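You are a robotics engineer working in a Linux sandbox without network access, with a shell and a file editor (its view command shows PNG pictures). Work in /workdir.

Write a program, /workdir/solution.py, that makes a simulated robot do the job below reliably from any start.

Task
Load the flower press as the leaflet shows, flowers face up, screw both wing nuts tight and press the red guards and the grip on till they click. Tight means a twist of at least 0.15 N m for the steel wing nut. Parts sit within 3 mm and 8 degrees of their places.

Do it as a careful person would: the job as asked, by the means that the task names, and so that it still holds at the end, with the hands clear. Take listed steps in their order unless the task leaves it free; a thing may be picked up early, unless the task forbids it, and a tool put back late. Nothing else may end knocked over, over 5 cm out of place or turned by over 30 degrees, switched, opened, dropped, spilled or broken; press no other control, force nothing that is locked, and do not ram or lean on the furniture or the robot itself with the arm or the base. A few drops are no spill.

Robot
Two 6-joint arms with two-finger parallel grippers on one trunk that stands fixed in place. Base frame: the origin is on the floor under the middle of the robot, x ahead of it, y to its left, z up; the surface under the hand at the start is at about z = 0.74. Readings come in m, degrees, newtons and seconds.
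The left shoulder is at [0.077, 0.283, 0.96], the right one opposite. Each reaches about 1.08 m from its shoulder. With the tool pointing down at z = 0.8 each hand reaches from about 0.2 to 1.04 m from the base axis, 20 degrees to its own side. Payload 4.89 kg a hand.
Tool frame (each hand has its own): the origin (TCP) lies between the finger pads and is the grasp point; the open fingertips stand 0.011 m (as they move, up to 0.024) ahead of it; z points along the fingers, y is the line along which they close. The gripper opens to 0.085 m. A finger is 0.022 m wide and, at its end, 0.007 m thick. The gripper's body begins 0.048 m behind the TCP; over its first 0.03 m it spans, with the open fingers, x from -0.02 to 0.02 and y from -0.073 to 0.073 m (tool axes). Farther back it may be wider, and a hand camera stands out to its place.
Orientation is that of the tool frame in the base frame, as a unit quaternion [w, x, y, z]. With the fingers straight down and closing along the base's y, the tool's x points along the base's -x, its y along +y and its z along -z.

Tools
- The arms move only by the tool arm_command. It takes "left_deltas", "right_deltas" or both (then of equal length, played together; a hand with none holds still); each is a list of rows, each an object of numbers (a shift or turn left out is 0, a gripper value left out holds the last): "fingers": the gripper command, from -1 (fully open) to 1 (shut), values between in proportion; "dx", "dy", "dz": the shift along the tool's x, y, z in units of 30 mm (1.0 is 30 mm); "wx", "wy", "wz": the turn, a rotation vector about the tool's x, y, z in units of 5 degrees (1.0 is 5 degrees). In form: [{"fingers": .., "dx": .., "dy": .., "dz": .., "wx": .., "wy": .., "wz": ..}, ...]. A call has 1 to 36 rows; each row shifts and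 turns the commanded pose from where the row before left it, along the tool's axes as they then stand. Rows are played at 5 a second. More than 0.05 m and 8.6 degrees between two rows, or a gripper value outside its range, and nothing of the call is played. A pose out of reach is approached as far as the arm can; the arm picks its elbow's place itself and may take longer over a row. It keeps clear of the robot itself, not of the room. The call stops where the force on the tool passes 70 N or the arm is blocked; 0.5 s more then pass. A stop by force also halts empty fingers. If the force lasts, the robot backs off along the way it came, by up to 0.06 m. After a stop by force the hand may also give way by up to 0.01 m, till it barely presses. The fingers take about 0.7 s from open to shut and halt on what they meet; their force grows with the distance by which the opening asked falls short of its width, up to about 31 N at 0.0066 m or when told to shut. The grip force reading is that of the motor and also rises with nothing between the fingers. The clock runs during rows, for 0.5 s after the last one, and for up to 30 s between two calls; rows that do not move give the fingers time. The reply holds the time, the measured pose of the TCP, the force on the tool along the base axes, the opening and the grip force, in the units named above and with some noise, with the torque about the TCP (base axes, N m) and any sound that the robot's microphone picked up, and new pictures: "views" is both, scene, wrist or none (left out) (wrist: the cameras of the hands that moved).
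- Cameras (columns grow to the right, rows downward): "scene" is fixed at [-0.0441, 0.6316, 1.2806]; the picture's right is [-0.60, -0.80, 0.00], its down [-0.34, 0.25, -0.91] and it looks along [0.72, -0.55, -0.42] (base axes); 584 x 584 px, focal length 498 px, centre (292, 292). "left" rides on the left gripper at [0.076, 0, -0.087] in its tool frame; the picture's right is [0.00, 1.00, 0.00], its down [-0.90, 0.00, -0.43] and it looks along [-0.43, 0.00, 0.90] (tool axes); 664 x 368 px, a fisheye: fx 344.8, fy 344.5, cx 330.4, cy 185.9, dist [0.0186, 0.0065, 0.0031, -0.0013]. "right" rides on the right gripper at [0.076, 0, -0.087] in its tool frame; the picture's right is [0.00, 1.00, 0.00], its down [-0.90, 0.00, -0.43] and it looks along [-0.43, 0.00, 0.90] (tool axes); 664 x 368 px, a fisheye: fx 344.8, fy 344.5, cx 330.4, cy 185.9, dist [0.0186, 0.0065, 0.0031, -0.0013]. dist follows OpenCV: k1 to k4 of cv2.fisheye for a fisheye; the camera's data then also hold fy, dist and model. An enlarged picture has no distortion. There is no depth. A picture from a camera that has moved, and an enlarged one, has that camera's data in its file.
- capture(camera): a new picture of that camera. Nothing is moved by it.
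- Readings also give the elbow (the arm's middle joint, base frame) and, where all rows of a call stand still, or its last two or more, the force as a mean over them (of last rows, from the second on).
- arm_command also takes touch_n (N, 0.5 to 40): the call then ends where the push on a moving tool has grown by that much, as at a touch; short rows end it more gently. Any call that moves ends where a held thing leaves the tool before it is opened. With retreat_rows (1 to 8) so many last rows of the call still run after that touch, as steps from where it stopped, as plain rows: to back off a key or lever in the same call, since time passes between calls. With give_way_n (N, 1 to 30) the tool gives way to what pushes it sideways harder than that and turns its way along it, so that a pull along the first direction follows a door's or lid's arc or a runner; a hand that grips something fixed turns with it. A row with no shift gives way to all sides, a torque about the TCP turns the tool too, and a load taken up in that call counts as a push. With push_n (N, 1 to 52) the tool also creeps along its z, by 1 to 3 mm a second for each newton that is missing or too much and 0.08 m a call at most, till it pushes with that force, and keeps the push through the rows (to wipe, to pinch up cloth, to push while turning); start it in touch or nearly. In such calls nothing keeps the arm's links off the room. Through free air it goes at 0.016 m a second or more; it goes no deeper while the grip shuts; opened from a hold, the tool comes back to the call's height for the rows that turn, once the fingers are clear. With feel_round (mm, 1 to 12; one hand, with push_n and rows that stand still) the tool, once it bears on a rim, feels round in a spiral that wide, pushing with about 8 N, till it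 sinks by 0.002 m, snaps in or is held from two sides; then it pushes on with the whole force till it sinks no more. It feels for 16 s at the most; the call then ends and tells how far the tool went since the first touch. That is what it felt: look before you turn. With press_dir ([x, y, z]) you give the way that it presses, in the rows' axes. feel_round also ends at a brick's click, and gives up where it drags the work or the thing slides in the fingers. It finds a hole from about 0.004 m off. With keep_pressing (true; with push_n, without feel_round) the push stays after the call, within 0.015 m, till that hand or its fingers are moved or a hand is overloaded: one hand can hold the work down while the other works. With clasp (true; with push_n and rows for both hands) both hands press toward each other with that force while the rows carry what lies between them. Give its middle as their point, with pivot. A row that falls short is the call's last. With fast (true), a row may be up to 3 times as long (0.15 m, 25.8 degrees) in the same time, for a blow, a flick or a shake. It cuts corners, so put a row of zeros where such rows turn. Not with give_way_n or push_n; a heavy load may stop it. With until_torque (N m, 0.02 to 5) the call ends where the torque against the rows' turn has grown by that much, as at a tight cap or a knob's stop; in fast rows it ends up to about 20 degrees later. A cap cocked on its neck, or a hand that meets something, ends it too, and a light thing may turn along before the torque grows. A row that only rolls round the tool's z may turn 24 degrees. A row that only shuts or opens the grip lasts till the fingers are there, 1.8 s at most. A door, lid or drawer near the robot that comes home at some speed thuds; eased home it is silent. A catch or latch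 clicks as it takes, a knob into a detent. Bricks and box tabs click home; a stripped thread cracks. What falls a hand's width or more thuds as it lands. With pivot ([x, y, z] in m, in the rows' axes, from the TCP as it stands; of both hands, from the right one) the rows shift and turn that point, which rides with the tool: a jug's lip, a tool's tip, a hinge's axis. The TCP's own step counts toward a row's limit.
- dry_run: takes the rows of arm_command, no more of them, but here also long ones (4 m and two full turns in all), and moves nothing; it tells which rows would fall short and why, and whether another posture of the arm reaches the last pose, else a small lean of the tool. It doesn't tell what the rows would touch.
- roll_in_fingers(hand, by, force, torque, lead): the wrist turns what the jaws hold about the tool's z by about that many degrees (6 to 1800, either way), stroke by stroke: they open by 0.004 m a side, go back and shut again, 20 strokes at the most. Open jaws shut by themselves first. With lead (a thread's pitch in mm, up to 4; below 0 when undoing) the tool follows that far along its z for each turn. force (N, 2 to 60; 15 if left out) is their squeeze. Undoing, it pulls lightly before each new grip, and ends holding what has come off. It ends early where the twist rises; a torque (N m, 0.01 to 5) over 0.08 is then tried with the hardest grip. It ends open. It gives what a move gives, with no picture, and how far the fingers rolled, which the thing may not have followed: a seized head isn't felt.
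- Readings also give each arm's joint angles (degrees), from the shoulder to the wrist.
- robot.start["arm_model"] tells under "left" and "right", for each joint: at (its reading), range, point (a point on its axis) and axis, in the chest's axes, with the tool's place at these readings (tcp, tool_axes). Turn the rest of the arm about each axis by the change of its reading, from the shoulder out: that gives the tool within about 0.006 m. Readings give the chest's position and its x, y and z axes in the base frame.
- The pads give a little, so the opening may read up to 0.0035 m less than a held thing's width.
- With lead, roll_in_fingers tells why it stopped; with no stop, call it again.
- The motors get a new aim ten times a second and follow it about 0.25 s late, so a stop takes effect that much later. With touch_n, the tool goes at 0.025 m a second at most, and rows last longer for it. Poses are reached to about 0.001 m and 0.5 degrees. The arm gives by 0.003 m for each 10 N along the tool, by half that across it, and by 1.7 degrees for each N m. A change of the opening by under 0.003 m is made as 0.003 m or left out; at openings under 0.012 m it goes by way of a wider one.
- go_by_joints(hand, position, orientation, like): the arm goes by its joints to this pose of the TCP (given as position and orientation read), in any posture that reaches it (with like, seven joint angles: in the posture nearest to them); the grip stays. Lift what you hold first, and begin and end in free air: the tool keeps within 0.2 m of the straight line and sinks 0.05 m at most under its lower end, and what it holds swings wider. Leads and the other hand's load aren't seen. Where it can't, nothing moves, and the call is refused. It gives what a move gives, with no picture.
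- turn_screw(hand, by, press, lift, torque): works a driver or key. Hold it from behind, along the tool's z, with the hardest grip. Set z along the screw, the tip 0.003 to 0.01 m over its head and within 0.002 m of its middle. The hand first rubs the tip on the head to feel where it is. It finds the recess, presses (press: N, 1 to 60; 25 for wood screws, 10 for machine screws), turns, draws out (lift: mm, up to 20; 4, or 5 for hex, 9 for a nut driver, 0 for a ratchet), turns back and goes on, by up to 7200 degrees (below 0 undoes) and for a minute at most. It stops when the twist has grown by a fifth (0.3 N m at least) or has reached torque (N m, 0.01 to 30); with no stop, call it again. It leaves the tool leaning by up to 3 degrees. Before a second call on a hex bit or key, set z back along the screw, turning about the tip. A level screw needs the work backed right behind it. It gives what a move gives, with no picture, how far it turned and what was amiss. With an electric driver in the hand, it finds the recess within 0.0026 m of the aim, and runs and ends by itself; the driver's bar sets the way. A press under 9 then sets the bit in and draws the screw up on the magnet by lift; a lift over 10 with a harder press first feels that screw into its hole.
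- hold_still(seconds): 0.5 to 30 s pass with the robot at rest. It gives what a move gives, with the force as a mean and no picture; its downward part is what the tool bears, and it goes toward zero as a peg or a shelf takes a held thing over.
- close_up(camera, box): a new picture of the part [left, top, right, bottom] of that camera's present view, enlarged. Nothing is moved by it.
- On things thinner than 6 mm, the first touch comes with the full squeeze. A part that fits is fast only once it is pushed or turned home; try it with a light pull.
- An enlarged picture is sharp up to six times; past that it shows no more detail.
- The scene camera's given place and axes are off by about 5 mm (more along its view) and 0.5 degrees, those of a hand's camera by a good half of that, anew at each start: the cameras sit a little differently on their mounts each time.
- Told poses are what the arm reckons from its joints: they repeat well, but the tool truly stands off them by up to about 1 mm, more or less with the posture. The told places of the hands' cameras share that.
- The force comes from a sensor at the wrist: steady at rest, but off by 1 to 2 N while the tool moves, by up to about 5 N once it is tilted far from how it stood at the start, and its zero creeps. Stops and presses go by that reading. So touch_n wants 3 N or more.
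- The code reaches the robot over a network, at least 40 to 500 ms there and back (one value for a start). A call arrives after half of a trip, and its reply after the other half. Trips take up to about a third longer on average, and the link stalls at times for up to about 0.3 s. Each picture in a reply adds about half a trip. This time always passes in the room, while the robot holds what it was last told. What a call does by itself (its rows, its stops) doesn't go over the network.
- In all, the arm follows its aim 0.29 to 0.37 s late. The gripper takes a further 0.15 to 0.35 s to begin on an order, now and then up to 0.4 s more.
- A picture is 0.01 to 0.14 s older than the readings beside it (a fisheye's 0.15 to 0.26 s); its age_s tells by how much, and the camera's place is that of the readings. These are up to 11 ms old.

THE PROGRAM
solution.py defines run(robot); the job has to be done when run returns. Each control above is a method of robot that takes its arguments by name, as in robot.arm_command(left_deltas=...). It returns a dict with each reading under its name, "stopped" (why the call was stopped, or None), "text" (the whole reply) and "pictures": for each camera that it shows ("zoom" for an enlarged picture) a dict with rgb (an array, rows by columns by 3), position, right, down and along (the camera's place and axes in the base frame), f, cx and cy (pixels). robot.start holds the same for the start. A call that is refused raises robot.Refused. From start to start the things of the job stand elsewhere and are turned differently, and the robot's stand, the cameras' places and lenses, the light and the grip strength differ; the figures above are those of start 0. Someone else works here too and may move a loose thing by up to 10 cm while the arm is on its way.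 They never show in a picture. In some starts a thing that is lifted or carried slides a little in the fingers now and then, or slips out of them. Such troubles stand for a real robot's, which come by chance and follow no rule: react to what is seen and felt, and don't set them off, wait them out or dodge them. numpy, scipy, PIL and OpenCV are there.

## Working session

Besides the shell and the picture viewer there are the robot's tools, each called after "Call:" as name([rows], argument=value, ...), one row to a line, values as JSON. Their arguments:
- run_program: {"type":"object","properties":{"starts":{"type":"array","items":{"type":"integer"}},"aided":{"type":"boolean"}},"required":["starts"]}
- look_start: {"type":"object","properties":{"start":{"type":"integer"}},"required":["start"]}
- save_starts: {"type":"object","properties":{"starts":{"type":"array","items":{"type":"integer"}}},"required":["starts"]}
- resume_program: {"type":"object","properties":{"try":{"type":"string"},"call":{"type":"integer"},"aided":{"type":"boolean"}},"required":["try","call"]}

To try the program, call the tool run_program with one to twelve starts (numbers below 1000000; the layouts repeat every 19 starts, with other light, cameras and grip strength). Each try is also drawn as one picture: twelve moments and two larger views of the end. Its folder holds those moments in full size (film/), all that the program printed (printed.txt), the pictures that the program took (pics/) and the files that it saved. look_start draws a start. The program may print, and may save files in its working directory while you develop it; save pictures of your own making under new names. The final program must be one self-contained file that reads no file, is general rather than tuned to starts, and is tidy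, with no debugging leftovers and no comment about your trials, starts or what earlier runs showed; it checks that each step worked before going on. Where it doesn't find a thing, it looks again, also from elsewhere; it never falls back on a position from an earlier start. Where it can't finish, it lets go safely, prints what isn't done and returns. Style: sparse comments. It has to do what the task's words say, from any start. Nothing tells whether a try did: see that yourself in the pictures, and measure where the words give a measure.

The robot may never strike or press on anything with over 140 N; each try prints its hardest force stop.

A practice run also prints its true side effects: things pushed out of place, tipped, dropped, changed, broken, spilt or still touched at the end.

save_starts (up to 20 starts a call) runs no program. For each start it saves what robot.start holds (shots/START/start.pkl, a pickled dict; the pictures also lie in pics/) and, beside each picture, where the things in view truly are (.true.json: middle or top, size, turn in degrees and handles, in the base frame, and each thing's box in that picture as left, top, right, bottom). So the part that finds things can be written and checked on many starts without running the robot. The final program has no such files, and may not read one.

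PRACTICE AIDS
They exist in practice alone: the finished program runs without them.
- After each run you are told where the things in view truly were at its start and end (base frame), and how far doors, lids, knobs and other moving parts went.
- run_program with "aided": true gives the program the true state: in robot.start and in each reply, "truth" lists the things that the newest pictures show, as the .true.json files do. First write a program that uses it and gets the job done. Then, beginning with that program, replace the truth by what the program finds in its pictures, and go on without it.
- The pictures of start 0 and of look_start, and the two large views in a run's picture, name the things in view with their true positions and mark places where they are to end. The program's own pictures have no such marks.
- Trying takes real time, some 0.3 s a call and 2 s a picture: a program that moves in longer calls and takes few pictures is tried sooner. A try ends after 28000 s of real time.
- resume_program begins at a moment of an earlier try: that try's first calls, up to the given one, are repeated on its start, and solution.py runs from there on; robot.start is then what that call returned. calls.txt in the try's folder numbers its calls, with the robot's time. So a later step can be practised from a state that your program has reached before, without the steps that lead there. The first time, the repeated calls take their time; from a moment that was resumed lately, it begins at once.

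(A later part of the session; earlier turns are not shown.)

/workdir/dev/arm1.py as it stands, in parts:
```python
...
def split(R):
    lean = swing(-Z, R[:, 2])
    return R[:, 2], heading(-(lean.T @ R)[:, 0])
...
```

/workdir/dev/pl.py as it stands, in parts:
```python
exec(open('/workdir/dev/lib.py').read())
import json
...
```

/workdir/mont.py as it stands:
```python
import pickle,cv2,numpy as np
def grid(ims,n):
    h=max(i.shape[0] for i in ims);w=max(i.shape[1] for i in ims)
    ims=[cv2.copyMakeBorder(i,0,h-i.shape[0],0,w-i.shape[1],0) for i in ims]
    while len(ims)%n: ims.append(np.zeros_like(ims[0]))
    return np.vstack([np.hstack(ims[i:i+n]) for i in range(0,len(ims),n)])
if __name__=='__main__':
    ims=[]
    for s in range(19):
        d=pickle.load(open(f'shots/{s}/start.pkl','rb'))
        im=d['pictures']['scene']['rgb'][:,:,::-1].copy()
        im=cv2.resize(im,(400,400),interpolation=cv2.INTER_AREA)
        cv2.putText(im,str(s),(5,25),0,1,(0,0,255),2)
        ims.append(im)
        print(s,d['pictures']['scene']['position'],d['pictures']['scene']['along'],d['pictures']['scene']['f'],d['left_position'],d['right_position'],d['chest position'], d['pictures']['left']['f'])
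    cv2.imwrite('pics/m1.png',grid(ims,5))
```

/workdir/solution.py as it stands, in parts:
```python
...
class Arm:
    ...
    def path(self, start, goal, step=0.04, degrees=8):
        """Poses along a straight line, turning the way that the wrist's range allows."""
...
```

```bash
cd /workdir; md5sum solution.py runs/064_start2026/solution.py; cat > dev/last.py <<'E'
import sys,glob,cv2,numpy as np
sys.path.insert(0,'/workdir')
from mont import grid
ims=[]
for run in sorted(glob.glob(f'/workdir/runs/{sys.argv[1]}_start*')):
    F=sorted(glob.glob(run+'/pics/*_zoom.png'),key=lambda f:int(f.split('/')[-1].split('_')[0]))
    for f in F[-2:]:
        im=cv2.imread(f); h=im.shape[0]; im=cv2.resize(im[h//8:-h//5,h//7:-h//7],(330,312),interpolation=cv2.INTER_AREA)
        cv2.putText(im,run.split('start')[1],(3,14),1,1.1,(0,0,0),2); ims.append(im)
cv2.imwrite('/workdir/pics/last.png',grid(ims,4))
E
python3 dev/last.py 064
```

```text
80d9222a343b3b8652a2437a48672423  solution.py
80d9222a343b3b8652a2437a48672423  runs/064_start2026/solution.py
```

View /workdir/pics/last.png

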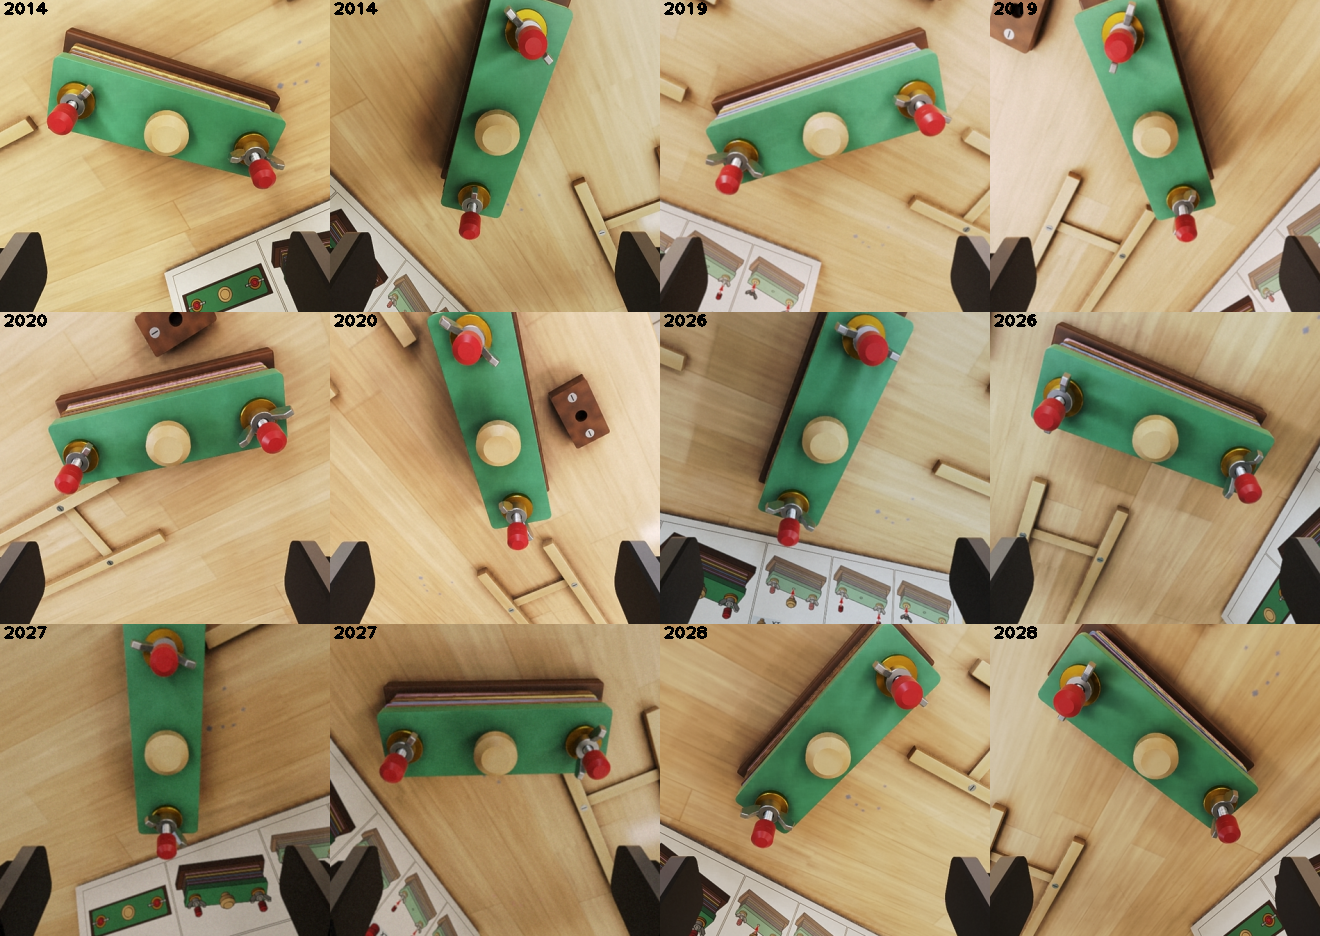

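Call:
run_program(starts=[3003,3009,3010,3012,3017,3019])

```text
start 3003: the program ran to its end; ended at 1994 s after 897 calls; force stops 0; side effects: none; picture: runs/065_start3003/film.png
truly, at the start (base frame, m): flower press base middle [0.796, 0.019, 0.79], turned -13.0 degrees; corrugated divider middle [0.797, 0.131, 0.752], turned -2.0 degrees; flower blotter middle [0.78, -0.36, 0.752], turned -3.0 degrees; corrugated divider middle [0.794, 0.22, 0.752], turned 0.0 degrees; flower blotter middle [0.766, -0.188, 0.752], turned -13.0 degrees; corrugated divider middle [0.766, 0.283, 0.752], turned 0.0 degrees; flower blotter middle [0.762, -0.279, 0.752], turned 2.0 degrees; corrugated divider middle [0.762, 0.359, 0.752], turned -3.0 degrees; flower blotter middle [0.779, -0.46, 0.752], turned 21.0 degrees; corrugated divider middle [0.8, 0.449, 0.752], turned -11.0 degrees; flower press top middle [0.879, -0.143, 0.752], turned -42.0 degrees; thick washer middle [0.629, 0.331, 0.747], turned -90.0 degrees; thick washer middle [0.643, 0.437, 0.749], turned -85.0 degrees; steel wing nut middle [0.647, -0.176, 0.747], turned 57.0 degrees; steel wing nut middle [0.647, -0.42, 0.747], turned -74.0 degrees; stud guard middle [0.766, -0.07, 0.748], turned -129.0 degrees
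truly, at the end (base frame, m): flower press base middle [0.788, 0.022, 0.79], turned -22.0 degrees; corrugated divider middle [0.788, 0.022, 0.758], turned -23.0 degrees; flower blotter middle [0.787, 0.021, 0.762], turned -22.0 degrees; corrugated divider middle [0.788, 0.023, 0.782], turned -22.0 degrees; flower blotter middle [0.788, 0.023, 0.77], turned -22.0 degrees; corrugated divider middle [0.789, 0.022, 0.774], turned -22.0 degrees; flower blotter middle [0.788, 0.021, 0.778], turned -22.0 degrees; corrugated divider middle [0.788, 0.022, 0.766], turned -22.0 degrees; flower blotter middle [0.788, 0.022, 0.786], turned -22.0 degrees; corrugated divider middle [0.789, 0.022, 0.79], turned -22.0 degrees; flower press top middle [0.789, 0.021, 0.798], turned -21.0 degrees; thick washer middle [0.732, 0.045, 0.806], turned -154.0 degrees; thick washer middle [0.845, 0.0, 0.806], turned 151.0 degrees; steel wing nut middle [0.845, -0.001, 0.817], turned -74.0 degrees; steel wing nut middle [0.732, 0.045, 0.817], turned 89.0 degrees; stud guard middle [0.845, -0.001, 0.84], turned -131.0 degrees
Trying again: something is in the way of the fingers at the divider.
Trying again: something is in the way of the fingers at the divider.
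Trying again: something is in the way of the fingers at the divider.
Trying again: the fingers did not close on the washer.
Trying again: something is in the way of the fingers at the washer.
Trying again: something is in the way of the fingers at the washer.
Trying again: something is in the way of the fingers at the washer.
Trying again: something is in the way of the fingers at the washer.
Trying again: the fingers did not close on the nut.

start 3009: the program ran to its end; ended at 2489 s after 883 calls; force stops 0; side effects: none; picture: runs/065_start3009/film.png
truly, at the start (base frame, m): flower press base middle [0.862, 0.042, 0.79], turned 3.0 degrees; corrugated divider middle [0.89, 0.15, 0.748], turned 21.0 degrees; flower blotter middle [0.83, -0.31, 0.752], turned -3.0 degrees; corrugated divider middle [0.827, 0.258, 0.752], turned -7.0 degrees; flower blotter middle [0.84, -0.163, 0.752], turned 2.0 degrees; corrugated divider middle [0.846, 0.343, 0.752], turned 0.0 degrees; flower blotter middle [0.83, -0.236, 0.752], turned 1.0 degrees; corrugated divider middle [0.805, 0.411, 0.752], turned -3.0 degrees; flower blotter middle [0.885, -0.427, 0.748], turned -9.0 degrees; corrugated divider middle [0.828, 0.524, 0.749], turned 24.0 degrees; flower press top middle [0.825, -0.05, 0.754], turned 10.0 degrees; thick washer middle [0.704, 0.312, 0.742], turned -85.0 degrees; thick washer middle [0.659, 0.488, 0.742], turned -87.0 degrees; steel wing nut middle [0.702, -0.375, 0.747], turned -119.0 degrees; steel wing nut middle [0.716, -0.22, 0.747], turned -148.0 degrees; stud guard middle [0.746, 0.11, 0.748], turned -54.0 degrees
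truly, at the end (base frame, m): flower press base middle [0.755, 0.004, 0.79], turned 14.0 degrees; corrugated divider middle [0.755, 0.004, 0.79], turned 15.0 degrees; flower blotter middle [0.755, 0.003, 0.762], turned 14.0 degrees; corrugated divider middle [0.755, 0.003, 0.758], turned 14.0 degrees; flower blotter middle [0.756, 0.003, 0.77], turned 14.0 degrees; corrugated divider middle [0.755, 0.003, 0.782], turned 14.0 degrees; flower blotter middle [0.755, 0.004, 0.778], turned 14.0 degrees; corrugated divider middle [0.755, 0.005, 0.774], turned 14.0 degrees; flower blotter middle [0.756, 0.004, 0.786], turned 14.0 degrees; corrugated divider middle [0.755, 0.004, 0.766], turned 14.0 degrees; flower press top middle [0.756, 0.005, 0.798], turned 14.0 degrees; thick washer middle [0.696, -0.011, 0.806], turned -141.0 degrees; thick washer middle [0.814, 0.019, 0.806], turned -133.0 degrees; steel wing nut middle [0.814, 0.018, 0.817], turned 76.0 degrees; steel wing nut middle [0.696, -0.01, 0.817], turned 89.0 degrees; stud guard middle [0.696, -0.01, 0.84], turned -71.0 degrees
Trying again: something is in the way of the fingers at the divider.
Trying again: something is in the way of the fingers at the divider.
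Trying again: the nut does not take the full twist.
Trying again: the nut does not take the full twist.

start 3010: the program ran to its end; ended at 2174 s after 832 calls; force stops 0; side effects: none; picture: runs/065_start3010/film.png
truly, at the start (base frame, m): flower press base middle [0.733, 0.004, 0.79], turned -38.0 degrees; corrugated divider middle [0.742, 0.123, 0.752], turned 2.0 degrees; flower blotter middle [0.755, -0.357, 0.752], turned -4.0 degrees; corrugated divider middle [0.717, 0.218, 0.752], turned 4.0 degrees; flower blotter middle [0.73, -0.21, 0.752], turned 1.0 degrees; corrugated divider middle [0.72, 0.291, 0.752], turned 2.0 degrees; flower blotter middle [0.73, -0.277, 0.752], turned 0.0 degrees; corrugated divider middle [0.718, 0.358, 0.752], turned 2.0 degrees; flower blotter middle [0.824, -0.474, 0.742], turned 19.0 degrees; corrugated divider middle [0.733, 0.454, 0.752], turned 9.0 degrees; flower press top middle [0.717, -0.158, 0.756], turned -3.0 degrees; thick washer middle [0.602, 0.29, 0.742], turned -112.0 degrees; thick washer middle [0.56, 0.393, 0.742], turned -96.0 degrees; steel wing nut middle [0.615, -0.069, 0.747], turned -127.0 degrees; steel wing nut middle [0.579, -0.121, 0.747], turned -15.0 degrees; stud guard middle [0.59, 0.113, 0.748], turned 88.0 degrees
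truly, at the end (base frame, m): flower press base middle [0.738, 0.009, 0.79], turned -47.0 degrees; corrugated divider middle [0.738, 0.009, 0.766], turned -47.0 degrees; flower blotter middle [0.737, 0.009, 0.762], turned -47.0 degrees; corrugated divider middle [0.738, 0.01, 0.758], turned -47.0 degrees; flower blotter middle [0.738, 0.01, 0.77], turned -47.0 degrees; corrugated divider middle [0.738, 0.01, 0.774], turned -47.0 degrees; flower blotter middle [0.738, 0.01, 0.778], turned -47.0 degrees; corrugated divider middle [0.738, 0.009, 0.782], turned -47.0 degrees; flower blotter middle [0.739, 0.009, 0.786], turned -46.0 degrees; corrugated divider middle [0.738, 0.009, 0.79], turned -46.0 degrees; flower press top middle [0.738, 0.009, 0.798], turned -46.0 degrees; thick washer middle [0.78, -0.035, 0.806], turned -88.0 degrees; thick washer middle [0.696, 0.053, 0.806], turned -142.0 degrees; steel wing nut middle [0.78, -0.035, 0.817], turned 100.0 degrees; steel wing nut middle [0.696, 0.054, 0.817], turned 50.0 degrees; stud guard middle [0.78, -0.035, 0.84], turned 75.0 degrees
Trying again: something is in the way of the fingers at the pink.
Trying again: something is in the way of the fingers at the divider.
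Trying again: the fingers did not close on the purple.
Trying again: the nut does not take the full twist.

start 3012: the program ran to its end; ended at 2088 s after 824 calls; force stops 0; side effects: none; picture: runs/065_start3012/film.png
truly, at the start (base frame, m): flower press base middle [0.896, 0.042, 0.79], turned 155.0 degrees; corrugated divider middle [0.952, 0.208, 0.742], turned 2.0 degrees; flower blotter middle [0.825, -0.261, 0.752], turned 1.0 degrees; corrugated divider middle [0.728, 0.208, 0.748], turned -4.0 degrees; flower blotter middle [0.838, -0.12, 0.752], turned 2.0 degrees; corrugated divider middle [0.812, 0.371, 0.752], turned -2.0 degrees; flower blotter middle [0.91, -0.197, 0.749], turned 0.0 degrees; corrugated divider middle [0.847, 0.442, 0.752], turned 2.0 degrees; flower blotter middle [0.886, -0.371, 0.75], turned -9.0 degrees; corrugated divider middle [0.837, 0.514, 0.752], turned -6.0 degrees; flower press top middle [0.883, -0.06, 0.755], turned -180.0 degrees; thick washer middle [0.668, 0.355, 0.742], turned -104.0 degrees; thick washer middle [0.695, 0.5, 0.75], turned -90.0 degrees; steel wing nut middle [0.689, -0.267, 0.747], turned -164.0 degrees; steel wing nut middle [0.751, -0.415, 0.747], turned -69.0 degrees; stud guard middle [0.845, 0.18, 0.748], turned 170.0 degrees
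truly, at the end (base frame, m): flower press base middle [0.815, 0.046, 0.79], turned -170.0 degrees; corrugated divider middle [0.815, 0.046, 0.782], turned 10.0 degrees; flower blotter middle [0.816, 0.046, 0.762], turned 9.0 degrees; corrugated divider middle [0.814, 0.045, 0.758], turned 10.0 degrees; flower blotter middle [0.816, 0.046, 0.77], turned 10.0 degrees; corrugated divider middle [0.815, 0.045, 0.766], turned 9.0 degrees; flower blotter middle [0.815, 0.046, 0.778], turned 10.0 degrees; corrugated divider middle [0.816, 0.045, 0.774], turned 10.0 degrees; flower blotter middle [0.815, 0.047, 0.786], turned 10.0 degrees; corrugated divider middle [0.815, 0.047, 0.79], turned 10.0 degrees; flower press top middle [0.815, 0.046, 0.798], turned -169.0 degrees; thick washer middle [0.875, 0.057, 0.806], turned -133.0 degrees; thick washer middle [0.755, 0.035, 0.806], turned 161.0 degrees; steel wing nut middle [0.875, 0.056, 0.817], turned -115.0 degrees; steel wing nut middle [0.755, 0.036, 0.817], turned 93.0 degrees; stud guard middle [0.875, 0.056, 0.84], turned 162.0 degrees
Trying again: something is in the way of the fingers at the yellow.
Trying again: something is in the way of the fingers at the yellow.
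Trying again: the nut does not take the full twist.

start 3017: the program ran to its end; ended at 1857 s after 819 calls; force stops 0; side effects: none; picture: runs/065_start3017/film.png
truly, at the start (base frame, m): flower press base middle [0.761, 0.007, 0.79], turned 45.0 degrees; corrugated divider middle [0.689, 0.13, 0.752], turned 3.0 degrees; flower blotter middle [0.683, -0.354, 0.752], turned -1.0 degrees; corrugated divider middle [0.676, 0.221, 0.752], turned 3.0 degrees; flower blotter middle [0.664, -0.216, 0.752], turned 3.0 degrees; corrugated divider middle [0.68, 0.286, 0.752], turned 0.0 degrees; flower blotter middle [0.664, -0.289, 0.752], turned 1.0 degrees; corrugated divider middle [0.67, 0.355, 0.752], turned 3.0 degrees; flower blotter middle [0.663, -0.442, 0.752], turned 1.0 degrees; corrugated divider middle [0.655, 0.428, 0.752], turned -2.0 degrees; flower press top middle [0.731, -0.132, 0.755], turned -12.0 degrees; thick washer middle [0.514, 0.227, 0.742], turned -77.0 degrees; thick washer middle [0.524, 0.424, 0.742], turned -85.0 degrees; steel wing nut middle [0.636, 0.003, 0.747], turned 62.0 degrees; steel wing nut middle [0.549, -0.456, 0.747], turned -21.0 degrees; stud guard middle [0.511, 0.32, 0.748], turned 93.0 degrees
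truly, at the end (base frame, m): flower press base middle [0.761, 0.012, 0.79], turned 35.0 degrees; corrugated divider middle [0.761, 0.012, 0.758], turned 35.0 degrees; flower blotter middle [0.76, 0.012, 0.762], turned 35.0 degrees; corrugated divider middle [0.76, 0.012, 0.774], turned 35.0 degrees; flower blotter middle [0.761, 0.012, 0.77], turned 34.0 degrees; corrugated divider middle [0.76, 0.012, 0.782], turned 35.0 degrees; flower blotter middle [0.76, 0.012, 0.778], turned 35.0 degrees; corrugated divider middle [0.76, 0.013, 0.766], turned 35.0 degrees; flower blotter middle [0.76, 0.012, 0.786], turned 35.0 degrees; corrugated divider middle [0.76, 0.011, 0.79], turned 36.0 degrees; flower press top middle [0.76, 0.012, 0.798], turned 36.0 degrees; thick washer middle [0.711, -0.023, 0.806], turned -67.0 degrees; thick washer middle [0.81, 0.047, 0.806], turned -114.0 degrees; steel wing nut middle [0.711, -0.023, 0.818], turned 105.0 degrees; steel wing nut middle [0.811, 0.047, 0.817], turned -79.0 degrees; stud guard middle [0.811, 0.047, 0.84], turned 76.0 degrees

start 3019: the program ran to its end; ended at 2023 s after 825 calls; force stops 0; side effects: none; picture: runs/065_start3019/film.png
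truly, at the start (base frame, m): flower press base middle [0.89, -0.049, 0.79], turned -90.0 degrees; corrugated divider middle [0.877, 0.087, 0.752], turned 8.0 degrees; flower blotter middle [0.891, -0.415, 0.752], turned -4.0 degrees; corrugated divider middle [0.887, 0.165, 0.752], turned 2.0 degrees; flower blotter middle [0.88, -0.262, 0.752], turned -1.0 degrees; corrugated divider middle [0.88, 0.236, 0.752], turned 0.0 degrees; flower blotter middle [0.861, -0.332, 0.752], turned 4.0 degrees; corrugated divider middle [0.883, 0.31, 0.752], turned -2.0 degrees; flower blotter middle [0.9, -0.517, 0.75], turned 19.0 degrees; corrugated divider middle [0.873, 0.422, 0.749], turned 26.0 degrees; flower press top middle [0.966, -0.186, 0.753], turned -168.0 degrees; thick washer middle [0.713, 0.252, 0.742], turned -77.0 degrees; thick washer middle [0.71, 0.334, 0.742], turned -87.0 degrees; steel wing nut middle [0.8, -0.129, 0.747], turned -66.0 degrees; steel wing nut middle [0.773, -0.448, 0.747], turned 102.0 degrees; stud guard middle [0.83, -0.064, 0.748], turned 124.0 degrees
truly, at the end (base frame, m): flower press base middle [0.859, -0.051, 0.79], turned -80.0 degrees; corrugated divider middle [0.858, -0.05, 0.774], turned -80.0 degrees; flower blotter middle [0.86, -0.05, 0.762], turned 100.0 degrees; corrugated divider middle [0.859, -0.05, 0.758], turned -80.0 degrees; flower blotter middle [0.86, -0.051, 0.77], turned 100.0 degrees; corrugated divider middle [0.858, -0.05, 0.766], turned -80.0 degrees; flower blotter middle [0.859, -0.05, 0.778], turned 100.0 degrees; corrugated divider middle [0.86, -0.05, 0.782], turned -80.0 degrees; flower blotter middle [0.859, -0.051, 0.786], turned 100.0 degrees; corrugated divider middle [0.859, -0.051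, 0.79], turned -80.0 degrees; flower press top middle [0.859, -0.05, 0.798], turned -79.0 degrees; thick washer middle [0.87, -0.111, 0.806], turned -105.0 degrees; thick washer middle [0.848, 0.009, 0.806], turned -113.0 degrees; steel wing nut middle [0.869, -0.111, 0.817], turned 95.0 degrees; steel wing nut middle [0.849, 0.009, 0.817], turned -90.0 degrees; stud guard middle [0.869, -0.111, 0.84], turned 119.0 degrees
Trying again: something is in the way of the fingers at the pink.
```

```bash
cd /workdir; python3 dev/last.py 065; md5sum solution.py runs/06[45]_start*/solution.py | cut -c1-32 | sort | uniq -c; cat runs/06[45]_start*/printed.txt | sed 's/ at the .*//; s/close on the .*/close/' | sort | uniq -c; grep -l "full twist" runs/06[45]_start*/printed.txt | wc -l; grep -c "truth\|pickle\|open(" solution.py
```

```text
     13 80d9222a343b3b8652a2437a48672423
     23 Trying again: something is in the way of the fingers
      4 Trying again: the fingers did not close
      8 Trying again: the nut does not take the full twist.
      1 Trying again: the nut slipped out.
7
0
```

View /workdir/pics/last.png

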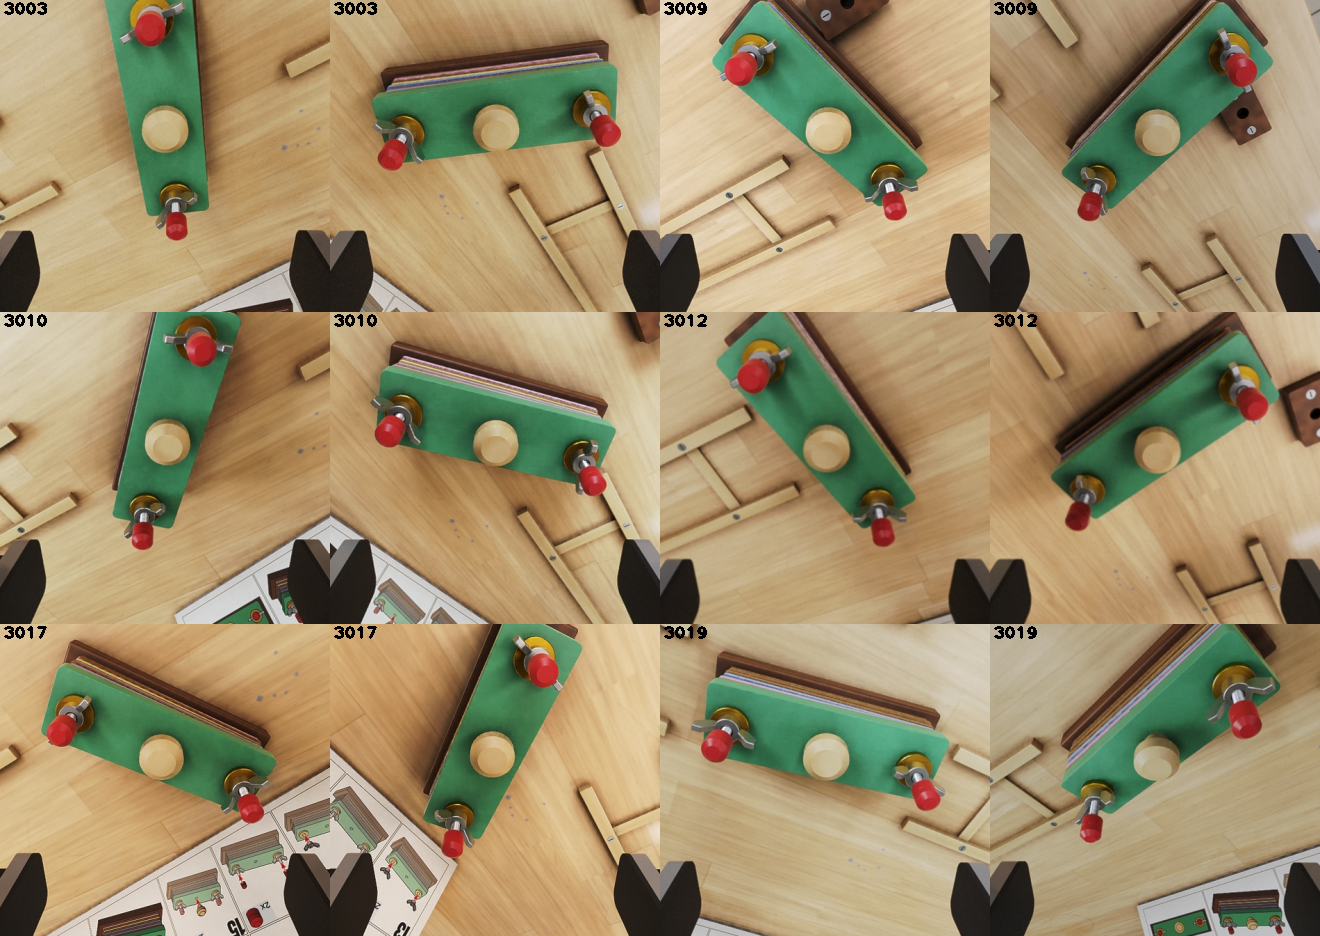

